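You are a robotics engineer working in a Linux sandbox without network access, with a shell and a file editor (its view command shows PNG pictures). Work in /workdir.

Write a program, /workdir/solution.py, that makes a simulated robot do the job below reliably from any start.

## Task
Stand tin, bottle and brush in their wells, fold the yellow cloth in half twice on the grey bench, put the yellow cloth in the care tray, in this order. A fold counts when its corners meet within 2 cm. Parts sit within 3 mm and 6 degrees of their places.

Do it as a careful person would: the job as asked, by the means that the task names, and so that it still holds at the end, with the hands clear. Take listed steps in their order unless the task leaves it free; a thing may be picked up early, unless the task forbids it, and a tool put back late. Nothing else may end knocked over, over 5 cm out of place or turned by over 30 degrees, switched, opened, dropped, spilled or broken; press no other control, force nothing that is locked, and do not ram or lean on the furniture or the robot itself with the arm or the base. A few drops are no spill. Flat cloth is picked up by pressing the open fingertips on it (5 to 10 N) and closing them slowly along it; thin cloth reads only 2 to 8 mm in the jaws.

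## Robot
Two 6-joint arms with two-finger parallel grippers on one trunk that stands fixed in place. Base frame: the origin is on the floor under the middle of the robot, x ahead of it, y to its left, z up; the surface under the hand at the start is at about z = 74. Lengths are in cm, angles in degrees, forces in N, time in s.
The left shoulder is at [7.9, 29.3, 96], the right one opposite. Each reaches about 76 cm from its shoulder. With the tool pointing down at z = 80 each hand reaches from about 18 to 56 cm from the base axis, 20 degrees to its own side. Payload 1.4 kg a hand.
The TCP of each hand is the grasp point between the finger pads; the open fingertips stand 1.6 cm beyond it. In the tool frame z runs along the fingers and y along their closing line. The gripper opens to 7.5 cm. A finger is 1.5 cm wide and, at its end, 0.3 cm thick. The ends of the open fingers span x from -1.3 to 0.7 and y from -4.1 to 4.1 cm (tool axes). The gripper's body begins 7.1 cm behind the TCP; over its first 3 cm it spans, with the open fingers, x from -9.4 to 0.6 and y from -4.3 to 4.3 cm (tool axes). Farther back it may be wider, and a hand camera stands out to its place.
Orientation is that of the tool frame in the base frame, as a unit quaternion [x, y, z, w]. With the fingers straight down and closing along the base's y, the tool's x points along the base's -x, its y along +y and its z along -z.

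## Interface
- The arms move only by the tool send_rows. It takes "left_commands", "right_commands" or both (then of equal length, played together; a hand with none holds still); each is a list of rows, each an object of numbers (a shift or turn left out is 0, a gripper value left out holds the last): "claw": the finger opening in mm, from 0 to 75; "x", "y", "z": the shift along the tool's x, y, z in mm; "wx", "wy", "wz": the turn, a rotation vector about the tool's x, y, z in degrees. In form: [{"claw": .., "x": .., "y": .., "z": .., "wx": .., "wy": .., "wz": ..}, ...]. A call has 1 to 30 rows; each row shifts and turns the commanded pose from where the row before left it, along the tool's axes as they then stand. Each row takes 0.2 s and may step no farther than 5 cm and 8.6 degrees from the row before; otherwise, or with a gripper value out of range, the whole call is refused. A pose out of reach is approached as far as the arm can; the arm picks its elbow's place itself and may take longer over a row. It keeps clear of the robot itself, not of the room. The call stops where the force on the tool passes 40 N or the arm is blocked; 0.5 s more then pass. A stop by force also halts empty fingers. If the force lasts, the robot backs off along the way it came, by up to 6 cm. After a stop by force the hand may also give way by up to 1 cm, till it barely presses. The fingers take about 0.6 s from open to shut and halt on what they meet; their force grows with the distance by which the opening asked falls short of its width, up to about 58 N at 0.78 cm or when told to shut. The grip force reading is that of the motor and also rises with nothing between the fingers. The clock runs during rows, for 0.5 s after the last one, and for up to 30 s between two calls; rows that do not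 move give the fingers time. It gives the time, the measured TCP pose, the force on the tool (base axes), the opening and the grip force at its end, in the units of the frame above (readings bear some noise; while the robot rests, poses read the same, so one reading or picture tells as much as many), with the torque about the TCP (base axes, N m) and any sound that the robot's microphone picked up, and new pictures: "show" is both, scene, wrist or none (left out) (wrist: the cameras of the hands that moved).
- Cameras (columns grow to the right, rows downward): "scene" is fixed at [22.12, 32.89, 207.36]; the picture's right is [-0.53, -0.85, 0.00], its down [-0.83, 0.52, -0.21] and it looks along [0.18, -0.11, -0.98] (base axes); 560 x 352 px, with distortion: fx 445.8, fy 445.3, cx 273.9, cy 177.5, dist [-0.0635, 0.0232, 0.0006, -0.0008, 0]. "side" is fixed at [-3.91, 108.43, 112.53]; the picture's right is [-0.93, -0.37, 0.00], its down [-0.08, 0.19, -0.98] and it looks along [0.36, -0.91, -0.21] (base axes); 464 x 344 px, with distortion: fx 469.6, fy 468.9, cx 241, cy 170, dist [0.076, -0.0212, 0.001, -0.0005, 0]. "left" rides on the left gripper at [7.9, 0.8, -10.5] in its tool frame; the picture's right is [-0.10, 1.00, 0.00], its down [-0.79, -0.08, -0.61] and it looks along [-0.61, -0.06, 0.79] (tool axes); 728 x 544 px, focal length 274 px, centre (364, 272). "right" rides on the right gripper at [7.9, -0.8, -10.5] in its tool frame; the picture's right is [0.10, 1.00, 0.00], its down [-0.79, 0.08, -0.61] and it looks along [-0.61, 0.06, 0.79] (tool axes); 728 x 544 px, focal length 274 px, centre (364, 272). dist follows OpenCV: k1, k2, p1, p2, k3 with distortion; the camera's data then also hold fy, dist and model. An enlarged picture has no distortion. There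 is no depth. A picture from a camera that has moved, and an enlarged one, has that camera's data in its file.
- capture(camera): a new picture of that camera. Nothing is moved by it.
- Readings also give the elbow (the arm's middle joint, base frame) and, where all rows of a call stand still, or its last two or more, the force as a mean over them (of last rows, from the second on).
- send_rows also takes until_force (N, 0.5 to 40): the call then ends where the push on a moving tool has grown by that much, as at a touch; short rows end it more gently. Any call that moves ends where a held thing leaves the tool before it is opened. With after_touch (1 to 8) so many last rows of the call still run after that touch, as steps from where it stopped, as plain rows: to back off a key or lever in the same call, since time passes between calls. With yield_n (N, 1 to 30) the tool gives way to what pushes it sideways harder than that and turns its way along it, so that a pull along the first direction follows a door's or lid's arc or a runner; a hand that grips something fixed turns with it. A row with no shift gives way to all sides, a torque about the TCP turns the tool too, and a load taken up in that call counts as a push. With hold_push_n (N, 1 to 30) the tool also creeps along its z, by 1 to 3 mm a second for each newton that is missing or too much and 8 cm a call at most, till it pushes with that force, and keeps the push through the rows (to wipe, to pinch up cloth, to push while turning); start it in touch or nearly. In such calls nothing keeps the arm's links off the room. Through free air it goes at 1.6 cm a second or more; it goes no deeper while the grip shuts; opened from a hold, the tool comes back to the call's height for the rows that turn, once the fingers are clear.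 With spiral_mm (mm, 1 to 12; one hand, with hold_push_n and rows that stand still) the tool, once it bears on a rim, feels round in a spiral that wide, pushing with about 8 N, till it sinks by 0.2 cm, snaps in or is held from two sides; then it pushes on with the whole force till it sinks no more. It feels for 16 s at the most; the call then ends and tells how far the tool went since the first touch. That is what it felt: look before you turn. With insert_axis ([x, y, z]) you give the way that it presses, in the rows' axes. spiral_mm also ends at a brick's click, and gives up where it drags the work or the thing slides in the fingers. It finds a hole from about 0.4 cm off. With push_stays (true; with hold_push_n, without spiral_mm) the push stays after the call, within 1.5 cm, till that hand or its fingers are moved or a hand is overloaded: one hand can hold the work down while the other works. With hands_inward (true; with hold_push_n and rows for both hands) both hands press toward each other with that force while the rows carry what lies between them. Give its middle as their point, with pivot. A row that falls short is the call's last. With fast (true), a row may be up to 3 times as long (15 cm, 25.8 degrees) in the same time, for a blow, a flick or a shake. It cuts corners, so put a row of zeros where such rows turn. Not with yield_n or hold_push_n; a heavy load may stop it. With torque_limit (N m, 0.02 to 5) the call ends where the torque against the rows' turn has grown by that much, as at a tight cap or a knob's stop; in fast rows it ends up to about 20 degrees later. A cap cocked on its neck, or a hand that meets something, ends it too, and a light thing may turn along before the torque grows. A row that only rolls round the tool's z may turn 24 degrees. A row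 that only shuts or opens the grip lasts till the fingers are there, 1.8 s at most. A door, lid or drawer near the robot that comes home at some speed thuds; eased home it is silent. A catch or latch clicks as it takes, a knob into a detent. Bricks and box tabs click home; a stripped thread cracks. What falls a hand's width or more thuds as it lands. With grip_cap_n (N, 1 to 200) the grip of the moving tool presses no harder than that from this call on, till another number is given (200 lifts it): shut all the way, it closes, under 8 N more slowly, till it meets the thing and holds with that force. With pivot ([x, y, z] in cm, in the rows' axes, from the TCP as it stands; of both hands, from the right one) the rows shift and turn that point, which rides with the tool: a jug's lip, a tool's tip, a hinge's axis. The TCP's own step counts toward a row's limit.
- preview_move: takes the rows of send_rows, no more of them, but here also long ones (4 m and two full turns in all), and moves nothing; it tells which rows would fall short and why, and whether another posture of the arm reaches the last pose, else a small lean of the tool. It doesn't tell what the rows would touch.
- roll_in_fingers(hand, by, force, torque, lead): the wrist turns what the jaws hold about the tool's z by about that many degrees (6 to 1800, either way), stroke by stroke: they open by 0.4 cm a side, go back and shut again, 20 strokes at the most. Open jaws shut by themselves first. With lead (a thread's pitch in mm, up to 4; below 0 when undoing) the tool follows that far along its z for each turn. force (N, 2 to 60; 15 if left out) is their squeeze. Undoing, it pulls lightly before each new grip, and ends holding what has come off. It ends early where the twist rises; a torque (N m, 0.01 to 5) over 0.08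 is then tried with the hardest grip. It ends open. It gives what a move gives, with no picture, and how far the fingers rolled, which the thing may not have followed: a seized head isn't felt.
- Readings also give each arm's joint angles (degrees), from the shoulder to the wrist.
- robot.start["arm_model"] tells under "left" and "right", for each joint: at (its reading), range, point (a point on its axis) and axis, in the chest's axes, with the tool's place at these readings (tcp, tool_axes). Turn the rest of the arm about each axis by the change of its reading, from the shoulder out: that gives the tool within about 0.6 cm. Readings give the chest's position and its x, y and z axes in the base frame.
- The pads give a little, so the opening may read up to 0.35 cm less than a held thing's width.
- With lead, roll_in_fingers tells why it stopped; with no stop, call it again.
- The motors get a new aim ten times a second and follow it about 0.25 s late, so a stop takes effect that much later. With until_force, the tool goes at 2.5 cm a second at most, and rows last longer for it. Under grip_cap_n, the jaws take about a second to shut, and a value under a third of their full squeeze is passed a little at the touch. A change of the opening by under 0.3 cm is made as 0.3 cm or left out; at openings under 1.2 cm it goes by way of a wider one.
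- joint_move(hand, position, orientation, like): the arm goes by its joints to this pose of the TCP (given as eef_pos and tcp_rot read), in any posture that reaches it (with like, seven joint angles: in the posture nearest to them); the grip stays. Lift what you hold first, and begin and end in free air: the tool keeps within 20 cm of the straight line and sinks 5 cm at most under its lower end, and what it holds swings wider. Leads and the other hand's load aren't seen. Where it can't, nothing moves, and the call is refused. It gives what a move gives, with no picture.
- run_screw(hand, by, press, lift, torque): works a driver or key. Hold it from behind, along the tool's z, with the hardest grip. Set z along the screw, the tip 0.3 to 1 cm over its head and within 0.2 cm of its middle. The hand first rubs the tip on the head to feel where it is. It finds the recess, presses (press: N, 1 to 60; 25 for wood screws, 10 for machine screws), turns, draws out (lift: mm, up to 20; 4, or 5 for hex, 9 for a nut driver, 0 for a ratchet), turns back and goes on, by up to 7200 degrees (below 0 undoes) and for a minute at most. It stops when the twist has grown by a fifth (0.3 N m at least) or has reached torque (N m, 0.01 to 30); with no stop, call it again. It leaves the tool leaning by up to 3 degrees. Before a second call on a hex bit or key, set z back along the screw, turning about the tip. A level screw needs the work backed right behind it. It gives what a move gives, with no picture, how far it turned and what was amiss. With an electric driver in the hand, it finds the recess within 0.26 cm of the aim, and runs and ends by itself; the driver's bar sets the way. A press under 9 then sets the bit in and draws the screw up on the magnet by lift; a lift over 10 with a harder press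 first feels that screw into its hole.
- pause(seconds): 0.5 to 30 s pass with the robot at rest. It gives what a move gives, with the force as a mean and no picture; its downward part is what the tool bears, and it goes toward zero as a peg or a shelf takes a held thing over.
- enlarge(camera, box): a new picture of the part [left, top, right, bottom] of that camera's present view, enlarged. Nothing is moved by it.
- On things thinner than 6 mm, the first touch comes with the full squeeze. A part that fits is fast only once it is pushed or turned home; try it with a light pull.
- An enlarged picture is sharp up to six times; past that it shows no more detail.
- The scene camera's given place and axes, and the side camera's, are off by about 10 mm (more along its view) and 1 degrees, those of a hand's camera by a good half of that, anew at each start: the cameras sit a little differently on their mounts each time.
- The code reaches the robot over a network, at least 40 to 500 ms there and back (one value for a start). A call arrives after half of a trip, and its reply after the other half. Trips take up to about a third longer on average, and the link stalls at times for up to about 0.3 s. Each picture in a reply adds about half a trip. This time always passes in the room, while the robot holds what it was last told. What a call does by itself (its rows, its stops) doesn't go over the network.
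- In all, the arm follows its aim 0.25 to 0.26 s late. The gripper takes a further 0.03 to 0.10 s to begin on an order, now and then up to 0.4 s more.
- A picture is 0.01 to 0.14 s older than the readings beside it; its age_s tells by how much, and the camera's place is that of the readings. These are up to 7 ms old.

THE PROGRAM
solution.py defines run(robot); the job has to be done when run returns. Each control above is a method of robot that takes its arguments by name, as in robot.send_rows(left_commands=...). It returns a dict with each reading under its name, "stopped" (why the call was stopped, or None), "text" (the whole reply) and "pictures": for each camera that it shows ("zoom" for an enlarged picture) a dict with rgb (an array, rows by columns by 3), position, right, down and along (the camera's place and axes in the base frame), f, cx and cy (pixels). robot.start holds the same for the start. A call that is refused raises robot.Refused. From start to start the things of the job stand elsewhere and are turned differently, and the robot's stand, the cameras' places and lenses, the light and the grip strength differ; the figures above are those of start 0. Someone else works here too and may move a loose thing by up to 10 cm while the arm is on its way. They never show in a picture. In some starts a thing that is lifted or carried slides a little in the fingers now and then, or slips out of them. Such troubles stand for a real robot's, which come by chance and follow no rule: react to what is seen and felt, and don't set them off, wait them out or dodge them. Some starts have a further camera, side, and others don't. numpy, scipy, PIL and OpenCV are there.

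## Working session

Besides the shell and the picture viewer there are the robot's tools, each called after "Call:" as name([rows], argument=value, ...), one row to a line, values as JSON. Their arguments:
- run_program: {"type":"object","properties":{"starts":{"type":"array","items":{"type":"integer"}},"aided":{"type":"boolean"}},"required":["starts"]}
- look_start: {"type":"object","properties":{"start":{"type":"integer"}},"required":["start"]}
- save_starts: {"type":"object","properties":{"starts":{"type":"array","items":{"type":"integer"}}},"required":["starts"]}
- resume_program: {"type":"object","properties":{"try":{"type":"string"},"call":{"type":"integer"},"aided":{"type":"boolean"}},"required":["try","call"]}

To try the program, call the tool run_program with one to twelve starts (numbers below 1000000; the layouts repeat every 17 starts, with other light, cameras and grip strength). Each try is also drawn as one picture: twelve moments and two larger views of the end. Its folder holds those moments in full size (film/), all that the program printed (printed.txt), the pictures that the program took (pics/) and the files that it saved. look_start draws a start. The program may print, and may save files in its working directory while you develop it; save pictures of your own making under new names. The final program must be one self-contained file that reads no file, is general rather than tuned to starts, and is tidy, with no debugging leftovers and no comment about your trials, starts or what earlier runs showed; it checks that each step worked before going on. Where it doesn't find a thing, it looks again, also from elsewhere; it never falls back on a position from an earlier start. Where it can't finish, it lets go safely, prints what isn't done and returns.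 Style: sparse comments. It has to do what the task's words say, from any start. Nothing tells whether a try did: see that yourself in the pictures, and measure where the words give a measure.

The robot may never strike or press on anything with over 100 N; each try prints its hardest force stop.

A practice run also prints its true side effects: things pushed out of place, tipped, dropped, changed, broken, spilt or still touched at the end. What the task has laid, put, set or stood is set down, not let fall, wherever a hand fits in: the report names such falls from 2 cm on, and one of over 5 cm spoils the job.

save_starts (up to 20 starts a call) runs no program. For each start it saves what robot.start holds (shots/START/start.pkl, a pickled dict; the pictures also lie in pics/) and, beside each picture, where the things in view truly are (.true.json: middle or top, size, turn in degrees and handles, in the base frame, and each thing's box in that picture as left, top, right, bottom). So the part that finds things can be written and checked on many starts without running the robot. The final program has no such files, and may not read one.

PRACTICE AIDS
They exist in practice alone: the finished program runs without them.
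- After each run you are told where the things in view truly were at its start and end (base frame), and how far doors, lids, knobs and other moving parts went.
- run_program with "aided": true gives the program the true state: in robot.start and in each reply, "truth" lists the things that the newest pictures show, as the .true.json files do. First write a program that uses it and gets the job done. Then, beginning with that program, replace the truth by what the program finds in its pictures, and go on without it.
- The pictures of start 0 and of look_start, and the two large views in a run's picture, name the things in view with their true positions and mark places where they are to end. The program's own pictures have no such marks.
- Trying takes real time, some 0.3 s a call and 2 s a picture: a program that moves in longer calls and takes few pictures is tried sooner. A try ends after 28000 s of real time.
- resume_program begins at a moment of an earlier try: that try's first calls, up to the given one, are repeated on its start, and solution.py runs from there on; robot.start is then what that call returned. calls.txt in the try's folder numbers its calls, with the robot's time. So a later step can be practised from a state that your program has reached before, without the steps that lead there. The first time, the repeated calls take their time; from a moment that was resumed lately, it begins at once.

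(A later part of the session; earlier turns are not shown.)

```bash
cd /workdir && ls && wc -l src/*.py && cat dev/dbg.py && cat dev/w1.py && cat dev/build.sh dev/wsum.sh dev/nop.py
```

```text
bak
dev
insp.py
m_left0.png
m_left1.png
m_right0.png
m_right1.png
m_scene0.png
m_scene1.png
pics
runs
shots
solution.py
src
start0
t.png
t2.png
t3.png
  103 src/a_geometry.py
  161 src/b_pictures.py
   73 src/c_tray.py
  205 src/d_arm.py
  198 src/e_rig.py
  120 src/f_parts.py
  265 src/g_handling.py
   87 src/h_cloth.py
  379 src/i_folding.py
   56 src/j_job.py
 1647 total
# ---- development aids
import pickle as _pk, time as _time
np.set_printoptions(precision=2, suppress=True, linewidth=220)
_T0 = _time.time()
def LOG(*a):
    with open('dbg.txt', 'a') as f: print(*a, file=f)
class Spy:
    def __init__(s, robot):
        s.r = robot; s.start = robot.start; s.Refused = robot.Refused; s.n = 0; s.truth = {t['name']: t for t in robot.start.get('truth', [])}; s.clock = 0
    def __getattr__(s, name):
        def call(**kw):
            t = _time.time(); r = getattr(s.r, name)(**kw); s.n += 1; s.last = r
            for x in r.get('truth', []): s.truth[x['name']] = x
            s.clock = r.get('clock', s.clock)
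            hs = [h for h in ('left', 'right') if h + '_commands' in kw or kw.get('hand') == h]
            LOG('  #%d %s t=%.1f real=%.1f' % (s.n, name, s.clock, _time.time() - t), {k: (len(v) if k.endswith('commands') else v) for k, v in kw.items() if k not in ('position', 'orientation', 'like')},
                *['%s p=%s F=%s T=%s w=%.2f g=%.0f' % (h[0], r[h + '_eef_pos'], r[h + '_ft_force'], r[h + '_ft_torque'], r[h + '_grip_width'], r[h + '_gripper_force']) for h in hs], r.get('stopped') or '')
            return r
        return call
_add = Arm.add_sighting
def _add2(self, read, camera, fit, guess, pivot):
    e = self.as_true(read, self.errors) @ self.camera_on_tool
    tcp = self.as_true(read, self.errors)[:3, 3]
    LOG('sighting', self.name, len(self.sightings), 'hits', fit.hits, 'share %.2f' % fit.share, 'predicted miss', change_of(tcp, camera @ inverse(e)))
    _add(self, read, camera, fit, guess, pivot)
Arm.add_sighting = _add2
def TW(rig):
    if not hasattr(rig, 'TW'):
        O = np.array(rig.robot.truth['care tray']['top']) + [0, -7.2, -0.6]
        rig.TW = rig.tray @ inverse(flat(O[0], O[1]))
    return rig.TW
def true_corners(rig):
    return apply(TW(rig), rig.robot.truth['yellow cloth']['own_corners'])
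def zoom(rig, cam, P, half):
    P = apply(inverse(TW(rig)), P)
    if cam not in rig.robot.start['pictures']: return
    p = rig.robot.start['pictures'][cam]; q = np.array([p['right'], p['down'], p['along']]) @ (np.array(P) - p['position'])
    u = q[:2] / q[2] * p['f'] + [p['cx'], p['cy']]; H, W = p['rgb'].shape[:2]; a = half * p['f'] / q[2]; c = a * H / W
    u = np.clip(u, [a, c], [W - a, H - c])
    return rig.robot.enlarge(camera=cam, box=[int(u[0] - a), int(u[1] - c), int(u[0] + a), int(u[1] + c)])
def tips(arm):
    return apply(arm.pose, [[0.1, s * (arm.opening / 2 + 0.15), 1.6] for s in (-1, 1)])
def setup(robot, arms='rl'):
    robot = Spy(robot); rig = Rig(robot)
    locate_tray(rig)
    if robot.truth: TW(rig)
    park(rig, rig.left)
    for arm in (rig.right, rig.left):
        if arm.name[0] in arms: survey(rig, arm)
        if arm is rig.right: park(rig, arm)
    return rig
def guarded(f):
    def run(robot):
        import traceback
        try: f(robot)
        except Unfinished as why: LOG('UNFINISHED', why)
        except Exception: LOG('UNFINISHED crash', traceback.format_exc())
    return run
def save_state(rig, name, **extra):
    import zlib, base64
    d = dict(arms=[dict(a.__dict__) for a in rig.arms], rig={k: v for k, v in rig.__dict__.items() if k not in ('robot', 'arms', 'left', 'right', 'overhead')}, extra=extra, truth=rig.robot.truth,
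             overhead=(dict(rig.overhead[0], rgb=np.zeros_like(rig.overhead[0]['rgb'])), rig.overhead[1]), cams={c: dict(p, rgb=np.zeros_like(p['rgb'])) for c, p in rig.robot.start['pictures'].items()})
    open(name + '.state', 'w').write(base64.b64encode(zlib.compress(_pk.dumps(d))).decode())
    LOG('STATE', name, 'call', rig.robot.n, 'clock', rig.robot.clock, 'at', rig.left.read[:3, 3])
def load_state(robot):
    import zlib, base64
    now = np.r_[robot.start['left_eef_pos'], robot.start['right_eef_pos']]
    d = min((_pk.loads(zlib.decompress(base64.b64decode(s))) for s in STATES), key=lambda d: norm(np.r_[d['arms'][0]['read'][:3, 3], d['arms'][1]['read'][:3, 3]] - now))
    rig = Rig.__new__(Rig); rig.__dict__.update(d['rig']); rig.robot = Spy(robot); rig.robot.start = dict(robot.start, pictures=d['cams']); rig.overhead = d['overhead']
    rig.robot.truth = {**d['truth'], **rig.robot.truth}
    rig.arms = rig.left, rig.right = Arm.__new__(Arm), Arm.__new__(Arm)
    for a, v in zip(rig.arms, d['arms']): a.__dict__.update(v)
    LOG('resumed, off by', np.r_[rig.left.read[:3, 3], rig.right.read[:3, 3]] - now)
    rig.note(robot.start)
    return rig, d['extra']
NAMES = dict(tin='green wax tin', bottle='leather cream bottle', brush='wooden polishing brush')
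SHOTS = []; RIG = []
def true_part(rig, p):
    t = rig.robot.truth[NAMES[p.name]]; c = apply(TW(rig), t['centre'])
    return flat(c[0], c[1], t['yaw'] + 90 + bearing(TW(rig)[:3, 0]), c[2] - p.height / 2), t.get('tilt')
def true_tray(rig):
    t = rig.robot.truth['care tray']; return TW(rig) @ flat(*t['top'][:2], t['yaw'] + 90) @ flat(0, -7.2, 0, 0)
_look = Rig.look
def _look2(rig, arm):
    view = _look(rig, arm); T = TW(rig)
    SHOTS.append(dict(n=rig.robot.n, tag=arm.name, cam=view.pose, tool=arm.pose, read=arm.read, opening=arm.opening, tray=rig.tray, TW=T, truth=dict(rig.robot.truth)))
    _pk.dump(SHOTS, open('shots.pkl', 'wb')); return view
Rig.look = _look2
def traced(name, show=lambda *a: ''):
    f = globals()[name]
    def g(*a, **k):
        r = f(*a, **k); LOG(name.upper(), show(r, *a)); return r
    globals()[name] = g
def _err(rig, p, pose):
    g, tilt = true_part(rig, p); return None if pose is None else (pose[:3, 3] - g[:3, 3]).round(2)
def _well(r, rig, view, p, pose, parts):
    g, tilt = true_part(rig, p); tr = (inverse(true_tray(rig) @ p.seat) @ g)[:3, 3]
    if r is None: return '%s MISSING tray true %s tilt %s' % (p.name, tr, tilt)
    m = inverse(r @ p.seat) @ pose; return '%s seen %s tilt %.1f true %s tilt %s err %s seated %s' % (p.name, m[:3, 3], np.degrees(np.arccos(m[2, 2])), tr, tilt, m[:3, 3] - tr, is_seated(p, pose, r))
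traced('tray_behind', _well)
_sh = Part.seen_held
def _sh2(p, view, tool, held):
    r = _sh(p, view, tool, held)
    if r is None: LOG('HELD MISSING', p.name)
    elif norm((r - held)[:3, 3]) > 0.5: LOG('SLID', p.name, (r - held)[:3, 3])
    return r
Part.seen_held = _sh2
traced('put_back', lambda r, rig, p, *a: p.name)
traced('spot', lambda r, rig, v, p, *a: '%s %s' % (p.name, _err(rig, p, r)))
traced('pick_up', lambda r, rig, p, *a: '%s %s w %.2f' % (p.name, None if r is None else _err(rig, p, rig.right.pose @ r), rig.right.opening))
traced('carry', lambda r, rig, p, *a: '%s %s' % (p.name, r))
traced('lower_into_well', lambda r, rig, p, *a: '%s %s' % (p.name, r[1]))
KEYS = [(28.5, 45.5), (37, 31), (38.0, 37.8), (37, 33), (37.5, 35.1), (38, 27), (34, 36), (37, 25), (33, 30), (34.3, 29.8), (38, 41), (40, 28), (24.7, 28.8), (33, 44), (32, 34), (34, 38), (42, 27)]
def layout(robot):
    c = np.array([t for t in robot.start['truth'] if t['name'] == 'yellow cloth'][0]['own_corners'][0][:2])
    return int(np.argmin(np.linalg.norm(np.array(KEYS) - c, axis=1)))
RIG = []
def r1(a): return np.round(np.asarray(a, float), 1).ravel().tolist()
def TC(shot=None):
    rig = RIG[0]; C = true_corners(rig)
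    if shot: zoom(rig, shot if shot in rig.robot.start['pictures'] else 'scene', C.mean(0) * [1, 1, 0] + [0, 0, max(C[:, 2].mean(), 77)], 18); C = true_corners(rig)
    if not hasattr(rig, 'o'): rig.o = np.argsort([(bearing(c - C.mean(0)) - 90) % 360 for c in C])
    return C[rig.o]
def rel(C, ref, way): return r1(np.array([(C - ref) @ way, (C - ref) @ np.cross(UP, way), C[..., 2] - BENCH]).T)
def wrapf(name, after=None, before=None):
    f = globals()[name]
    def g(*a, **k):
        b = before(*a) if before else None
        r = f(*a, **k)
        if after: LOG(name.upper(), after(r, b, *a))
        return r
    globals()[name] = g
def mx(C): return 'max %.1f' % max(norm(a - b) for a in C for b in C)
def _cc(r, b, view, guess, *a):
    if r is None: return 'None'
    C = TC(); d = np.linalg.norm((C - r)[:, :2], axis=1); return [(int(i), r1((r - C[i])[:2]), r1(C[i, 2] - BENCH)) for i in np.argsort(d)[:2] if d[i] < 3]
wrapf('cloth_corner', _cc)
wrapf('find_edge', lambda r, b, rig, g, o, *a: r1((r - rig.tray[:3, 3] - [-24.5, 73.5, 0]) @ o))
wrapf('find_cloth', lambda r, b, rig: (r1((r.corners - TC())[:2, :2]), r1([r.length, r.width])))
wrapf('take_corners', lambda r, b, rig, c: (r is not None, rig.left.opening, rig.right.opening, [rel(C, tip_of(a.pose), AHEAD) for a, C in zip(rig.arms, TC('side'))]))
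def g1(C): return r1(C[0] - C[3]), r1(C[1] - C[2])
wrapf('lay_in_two', lambda r, b, rig, *a: (r is not None, g1(TC('side'))))
def sdir(C): return 'dir %.0f' % bearing(C[1] + C[2] - C[0] - C[3])
def peek(rig, arm):
    if PEEK: rig.robot.enlarge(camera=arm.name, box=[224, 90, 504, 300])
PEEK = True
HAND = 1
def order(): return ([0, 3], [1, 2]) if HAND > 0 else ([1, 2], [0, 3])
def stack(way, shot=None):
    C = TC(shot); h, f = order(); M = np.array([way, HAND * np.cross(UP, way), UP])
    return 'hT', r1(M @ (C[h[0]] - C[f[1]])), 'hB', r1(M @ (C[h[1]] - C[f[1]])), 'fT', r1(M @ (C[f[0]] - C[f[1]])), mx(C)
def _take(r, b, rig, arm, corner, along, inward, *a):
    peek(rig, arm); C = TC()
    if arm is rig.right: return r, arm.opening, stack(rig.way)
    return r, arm.opening, 'from tip', r1((C[order()[0]] - tip_of(arm.pose)) @ np.array([inward, along, UP]).T)
wrapf('take_edge', _take)

def _landed(r, b, rig, strip, edge, corner):
    C = TC('side'); return r1((C[2] - corner)[:2]), 'free', r1(np.array([-LEFT, AHEAD, UP]) @ (C[1] - C[2]))
wrapf('turn_strip_over', _landed)
def _four(r, b, rig, *a):
    rig.way = r[1]; peek(rig, rig.left); return stack(r[1], 'side'), 'dir %.0f' % bearing(r[1])
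wrapf('lay_in_four', _four)
wrapf('see_sheet', lambda r, b, *a: r1([r.length, r.width]))
wrapf('is_in_tray', lambda r, b, rig: (r, stack(-LEFT), 'at', r1(apply(inverse(rig.tray), TC().mean(0)))))
_locate = locate_tray
def locate_tray(rig):
    _locate(rig); RIG.append(rig); TW(rig); TC(); rig.k = layout(rig.robot); rig.tray0 = true_tray(rig)
def part_report(rig):
    out = []
    for p in make_parts():
        g, tilt = true_part(rig, p); m = inverse(true_tray(rig) @ p.seat) @ g
        out.append((p.name, r1(m[:3, 3]), tilt) + (() if p.round else (round(wrap(bearing(m[:3, 0]), 180)),)))
    return out, 'tray', r1((true_tray(rig) - rig.tray0)[:2, 3])
_run = run
def print(*a): LOG('PRINT', *a)
@guarded
def run(robot):
    robot = Spy(robot); _run(robot)
    rig = RIG[0]; zoom(rig, 'scene', rig.tray[:3, 3], 28); LOG('END', part_report(rig), stack(-LEFT))
#!/bin/bash
# usage: build.sh [extra dev file]
cd /workdir; cat src/*.py > solution.py
for f in "$@"; do cat $f >> solution.py; done
#!/bin/bash
# one block per start: parts events, cloth measures
for d in $(ls -d runs/$1_start* | sort -t t -k3 -n); do echo -n "== ${d#*start}: "; grep -E '^(SLID|PUT_BACK|PICK_UP.*None|(CARRY|LOWER).*False$)|spiral|left the tool' $d/dbg.txt | grep -v -E 'w=[12]\.[0-9]* g=[0-9] ' | sed -E 's/.*spiral.*/spiral/; s/.*#([0-9]*) .*left the tool.*/SLIP#\1/; s/ +/ /g' | cut -c1-40 | tr '\n' '|'; echo
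grep -E "^(${2:-LAY_IN_TWO|TURN_STRIP|LAY_IN_FOUR|IS_IN|V })|^PRINT Not|^PRINT The|^UNF|Error" $d/dbg.txt | sed -e 's/[][(),{}:]//g' | tr -d "'" | cut -c1-190; done

def stand_in_well(*a): pass
```

```bash
cd /workdir && cat src/a_geometry.py src/b_pictures.py src/c_tray.py
```

```text
"""Stands tin, bottle and brush in their wells, folds the cloth twice and lays it in the tray.

Lengths are in cm and angles in degrees. Poses are 4x4 matrices in a frame in which the bench is
level at BENCH. The cameras and the arms are calibrated against the tray while the program runs.
"""
import itertools

import cv2
import numpy as np
from scipy.ndimage import map_coordinates
from scipy.optimize import least_squares
from scipy.spatial.transform import Rotation

BENCH = 74.0
UP = np.array([0.0, 0.0, 1.0])


class Unfinished(Exception):
    """A step could not be done."""


# ---------------------------------------------------------------- geometry

def turn(vector):
    return cv2.Rodrigues(np.radians(np.asarray(vector, float)))[0]


def turn_vector(matrix):
    return Rotation.from_matrix(matrix).as_rotvec(degrees=True)


def frame(rotation=np.eye(3), place=(0, 0, 0)):
    pose = np.eye(4)
    pose[:3, :3], pose[:3, 3] = rotation, place
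    return pose


def inverse(pose):
    return frame(pose[:3, :3].T, -pose[:3, :3].T @ pose[:3, 3])


def apply(pose, points):
    return np.asarray(points, float) @ pose[:3, :3].T + pose[:3, 3]


def about(pivot, change):
    """A turn by change[:3] about the pivot, then a shift by change[3:]."""
    rotation = turn(change[:3])
    return frame(rotation, pivot - rotation @ pivot + change[3:])


def change_of(pivot, pose):
    return np.r_[turn_vector(pose[:3, :3]), apply(pose, pivot) - pivot]


def shifted(pose, shift):
    return frame(place=shift) @ pose


def between(first, second, share):
    rotation = first[:3, :3] @ turn(share * turn_vector(first[:3, :3].T @ second[:3, :3]))
    return frame(rotation, first[:3, 3] + share * (second[:3, 3] - first[:3, 3]))


def flat(x, y, yaw=0.0, z=BENCH):
    return frame(turn([0, 0, yaw]), [x, y, z])


def on_bench(point, height=0.0):
    return np.r_[point[:2], BENCH + height]


def pointing(yaw, lean=0.0):
    """The tool's rotation with the fingers down, leaning forward about their closing line."""
    return turn([0, 0, yaw]) @ turn([0, -lean, 0]) @ np.diag([-1.0, 1.0, -1.0])


def bearing(vector):
    return float(np.degrees(np.arctan2(vector[1], vector[0])))


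def heading(angle):
    return np.array([np.cos(np.radians(angle)), np.sin(np.radians(angle))])


def wrap(angle, period=360.0):
    return (angle + period / 2) % period - period / 2


def norm(vector):
    return float(np.linalg.norm(vector))


def unit(vectors):
    vectors = np.asarray(vectors, float)
    return vectors / np.maximum(np.linalg.norm(vectors, axis=-1, keepdims=True), 1e-9)


def nearest_rotation(matrix):
    left, _, right = np.linalg.svd(matrix)
    return left @ right


# ---------------------------------------------------------------- pictures

class View:
    """An undistorted picture, its colours scaled so that the bench is white, and its camera's pose."""

    def __init__(self, picture, pose):
        rgb = cv2.GaussianBlur(np.asarray(picture["rgb"], np.float32), (0, 0), 0.8)
        self.rgb = rgb / self.white(rgb)
        self.focal, self.centre = picture["f"], np.array([picture["cx"], picture["cy"]])
        self.size = np.array(rgb.shape[1::-1])
        self.pose = pose
        self.hidden = np.zeros(rgb.shape[:2], np.uint8)

    @staticmethod
    def white(rgb):
        pixels = rgb[::4, ::4].reshape(-1, 3)
        pale = pixels[pixels.min(1) > 0.68 * pixels.max(1)]
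        if len(pale) < 50:
            return np.float32(np.percentile(pixels, 90))
        level = pale.mean(1)
        return np.median(pale[level >= 0.7 * np.percentile(level, 97)], 0)

    def pixels(self, points, pose=None):
        """Where points lie in the picture; with a pose they are given in that frame."""
        to_camera = inverse(self.pose) if pose is None else inverse(self.pose) @ pose
        local = apply(to_camera, points)
        return local[..., :2] / np.maximum(local[..., 2:], 0.5) * self.focal + self.centre

    def on_level(self, pixels, z):
        pixels = np.asarray(pixels, float)
        rays = np.concatenate([(pixels - self.centre) / self.focal, np.ones(pixels.shape[:-1] + (1,))], -1)
        rays = rays @ self.pose[:3, :3].T
        return self.pose[:3, 3] + rays * (z - self.pose[2, 3]) / rays[..., 2:]

    def shows(self, pixels):
        inside = ((pixels > 1) & (pixels < self.size - 2)).all(-1)
        index = np.clip(np.rint(pixels), 0, self.size - 1).astype(int)
        return inside & (self.hidden[index[..., 1], index[..., 0]] == 0)

    def colours(self, pixels):
        where = [pixels[..., 1], pixels[..., 0]]
        return np.stack([map_coordinates(self.rgb[..., k], where, order=1, mode="nearest") for k in range(3)], -1)

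    def hide(self, points, pose):
        corners = np.clip(self.pixels(points, pose), -4000, 4000).astype(np.int32)
        cv2.fillConvexPoly(self.hidden, cv2.convexHull(corners), 1)


class Plan:
    """A view redrawn as seen from above; rows run along x and columns along y."""

    def __init__(self, view, low, high, z=BENCH, cell=0.2):
        self.low, self.cell = np.array(low, float), cell
        x, y = np.meshgrid(np.arange(low[0], high[0], cell), np.arange(low[1], high[1], cell), indexing="ij")
        self.places = np.stack([x, y], -1)
        pixels = view.pixels(np.stack([x, y, np.full_like(x, z)], -1))
        self.rgb, self.seen = view.colours(pixels), view.shows(pixels)

    def place(self, row, column):
        return self.low + self.cell * np.stack([row, column], -1)


def is_brown(rgb):
    red, green, blue = np.moveaxis(rgb, -1, 0)
    return (red > 1.17 * green) & (blue > 0.62 * green) & (green < 0.75)


def is_green(rgb):
    red, green, _ = np.moveaxis(rgb, -1, 0)
    return (green > 1.2 * red) & (green < 0.8)


def is_yellow(rgb):
    red, green, blue = np.moveaxis(rgb, -1, 0)
    return (blue < 0.76 * green) & (red > 0.95 * green) & (green - blue > 1.7 * (red - green)) & (green > 0.25)


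def edges(points, along, outward, contrast):
    """Rows of edge points: place, direction, outward side, and how the colour rises outward."""
    parts = np.broadcast_arrays(*(np.asarray(a, float) for a in (points, along, outward, contrast)))
    return np.concatenate(parts, -1)


def find_edges(view, pose, model, reach):
    """Looks across each model edge for the nearest strong step in colour."""
    points, along, outward, contrast = np.split(model, 4, axis=1)
    pixels = view.pixels(points, pose)
    normal = unit(view.pixels(points + 0.01 * along, pose) - pixels)[:, ::-1] * [1, -1]
    normal *= np.sign(((view.pixels(points + 0.01 * outward, pose) - pixels) * normal).sum(1))[:, None]
    steps = np.arange(-reach - 0.5, reach + 0.6, 0.5)
    line = pixels[:, None] + normal[:, None] * steps[None, :, None]
    slope = np.gradient(view.colours(line), axis=1) * 2
    signed = np.einsum("nsc,nc->ns", slope, contrast)
    strength = np.where(contrast.any(1)[:, None], signed, np.linalg.norm(slope, axis=2) / 2)
    peak = (strength[:, 1:-1] >= strength[:, :-2]) & (strength[:, 1:-1] >= strength[:, 2:])
    merit = np.where(peak & view.shows(line)[:, 1:-1], strength[:, 1:-1], 0) / (1 + (steps[1:-1] / reach) ** 2)
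    rows, best = np.arange(len(points)), merit.argmax(1) + 1
    before, top, after = (strength[rows, best + k] for k in (-1, 0, 1))
    offset = steps[best] + np.clip(0.25 * (before - after) / np.minimum(before - 2 * top + after, -1e-9), -0.5, 0.5)
    seen = view.shows(pixels)
    return pixels + normal * offset[:, None], normal, seen & (merit.max(1) > 0) & (top > 0.015), seen


class Fit:
    """A model's pose, refined until its edges lie on those of the picture."""

    def __init__(self, view, guess, model_from, doubt, reaches, pivot=np.zeros(3)):
        """model_from(eye) gives the edges seen from that place in the model's frame. doubt is the
        guess's uncertainty, as a turn about the pivot and a shift, both in the model's frame."""
        change, prior = np.zeros(6), np.diag(1 / np.asarray(doubt, float) ** 2)
        for reach in reaches:
            pose = guess @ about(pivot, change)
            model = model_from(apply(inverse(pose), view.pose[:3, 3]))
            found, normal, usable, seen = find_edges(view, pose, model, reach)
            points, found, normal = model[usable, :3], found[usable], normal[usable]

            def misses(values):
                return ((view.pixels(points, guess @ about(pivot, values)) - found) * normal).sum(1)

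            for scale in (reach / 2, reach / 3, reach / 4, reach / 5):
                miss = misses(change)
                slopes = np.array([(misses(change + 1e-3 * axis) - miss) / 1e-3 for axis in np.eye(6)]).T
                weight = 1 / (1 + (miss / scale) ** 2) ** 2 / max(scale, 1.0) ** 2
                self.information = slopes.T @ (slopes * weight[:, None])
                change = change - np.linalg.solve(self.information + prior, slopes.T @ (miss * weight) + prior @ change)
        self.pose, self.change = guess @ about(pivot, change), change
        self.hits = int((np.abs(misses(change)) < 0.35 * reaches[-1]).sum())
        self.share = self.hits / max(int(seen.sum()), 1)


def circle(radius, count, middle=(0, 0)):
    normals = heading(np.arange(count) * 360 / count).T
    return normals * radius + middle, normals


def rectangle(half, spacing, middle=(0, 0)):
    points, normals = [], []
    for axis in (0, 1):
        run = np.linspace(-1, 1, int(2 * half[1 - axis] / spacing) + 2)[1:-1] * half[1 - axis]
        for sign in (-1, 1):
            normal = sign * np.eye(2)[axis]
            points.append(normal * half[axis] + run[:, None] * np.eye(2)[1 - axis] + middle)
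            normals.append(np.tile(normal, (len(run), 1)))
    return np.concatenate(points), np.concatenate(normals)


def level_edges(shape, z, contrast):
    points, normals = shape
    zero = np.zeros(len(points))
    return edges(np.c_[points, zero + z], np.c_[-normals[:, 1], normals[:, 0], zero], np.c_[normals, zero], contrast)


def faces(shape, eye):
    return ((eye[:2] - shape[0]) * shape[1]).sum(1) > 0


def wall_outline(shape, foot, top, eye, contrast):
    """An upright wall's outline: its foot where it faces the eye, else its top."""
    return level_edges(shape, np.where(faces(shape, eye), foot, top), contrast)


# ---------------------------------------------------------------- the tray

TRAY_HALF, TRAY_TOP, TRAY_FLOOR, WELL_WALL = (10.5, 18.0), 2.4, 0.6, 0.49
TIN_WELL, BOTTLE_WELL, BRUSH_WELL, CLOTH_BAY = (5.71, -10.53), (-4.0, -14.03), (-4.0, -7.41), (0.0, 7.2)
TO_BROWN, TO_PALE = (1.0, -1.0, 0.0), (-0.25, 0.35, 0.35)


def tray_edges(eye):
    model = [wall_outline(rectangle(TRAY_HALF, 0.8), 0, TRAY_TOP, eye, TO_PALE)]
    for outside in (0, 1):
        wall = outside * WELL_WALL
        for (points, normals), top in ((circle(2.89 + wall, 40, TIN_WELL), 1.33),
                                       (circle(1.68 + wall, 28, BOTTLE_WELL), 1.5),
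                                       (rectangle((4.62 + wall, 1.72 + wall), 0.6, BRUSH_WELL), 1.3)):
            model.append(wall_outline((points, normals * (2 * outside - 1)), TRAY_FLOOR, top, eye, TO_BROWN))
    return np.concatenate(model)


def beyond_tray(tray, places):
    """How far places lie outside the tray's outline."""
    return (np.abs((places[..., :2] - tray[:2, 3]) @ tray[:2, :2]) - TRAY_HALF).max(-1)


def tray_pattern():
    """Points on and around the tray, with the weights of brown and of green at each."""
    grid = np.mgrid[-12.5:12.6:1.0, -20.5:20.6:1.0].reshape(2, -1).T
    inside = (np.abs(grid) < TRAY_HALF).all(1)
    rims = np.concatenate([circle(3.15, 20, TIN_WELL)[0], circle(1.95, 12, BOTTLE_WELL)[0],
                           rectangle((4.85, 1.95), 1.0, BRUSH_WELL)[0]])
    points = np.r_[np.c_[grid, np.full(len(grid), 1.5)], np.c_[rims, np.full(len(rims), 1.3)]]
    return (points, np.r_[np.where(inside, 1.0, -3.0), np.zeros(len(rims))],
            np.r_[np.zeros(len(grid)), np.full(len(rims), 2.0)])


def tray_merit(view):
    """A function that tells how well a pose of the tray suits the colours in the view."""
    points, brown_weight, green_weight = tray_pattern()
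    brown, green = is_brown(view.rgb), is_green(view.rgb)

    def merit(pose):
        pixels = view.pixels(points, pose)
        seen = view.shows(pixels)
        column, row = np.rint(pixels[seen]).astype(int).T
        return brown_weight[seen] @ brown[row, column] + green_weight[seen] @ green[row, column]

    return merit


def align_tray(view, guess, pivot, doubt):
    """A rough pose of the tray, by a narrowing search around the guess."""
    merit, best = tray_merit(view), np.zeros(6)
    scatter = np.random.default_rng(0).normal(size=(5, 400, 6)) * doubt
    for scale, changes in zip((1.0, 0.6, 0.35, 0.2, 0.12), scatter):
        best = max(best + scale * np.r_[np.zeros((1, 6)), changes],
                   key=lambda change: merit(guess @ about(pivot, change)) - 2 * norm(change / doubt) ** 2)
    return guess @ about(pivot, best)


def search_tray(view):
    """The tray's rough pose, from a view of the whole bench."""
    plan = Plan(view, (15, -65), (85, 45), BENCH + 1.5, 0.5)
    brown = (is_brown(plan.rgb) & plan.seen).astype(np.float32)
    grid = np.moveaxis(np.mgrid[-24:24.1:0.5, -24:24.1:0.5], 0, -1)
    poses = []
    for yaw in range(-90, 90, 3):
        beyond = (np.abs(grid @ turn([0, 0, yaw])[:2, :2]) - TRAY_HALF).max(-1)
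        pattern = np.where(beyond < 0, 1, np.where(beyond < 2.5, -2, 0)).astype(np.float32)
        match = cv2.filter2D(brown, -1, pattern, borderType=cv2.BORDER_CONSTANT)
        place = plan.place(*np.unravel_index(match.argmax(), match.shape))
        poses += [flat(*place, yaw), flat(*place, yaw + 180)]
    return max(poses, key=tray_merit(view))
```

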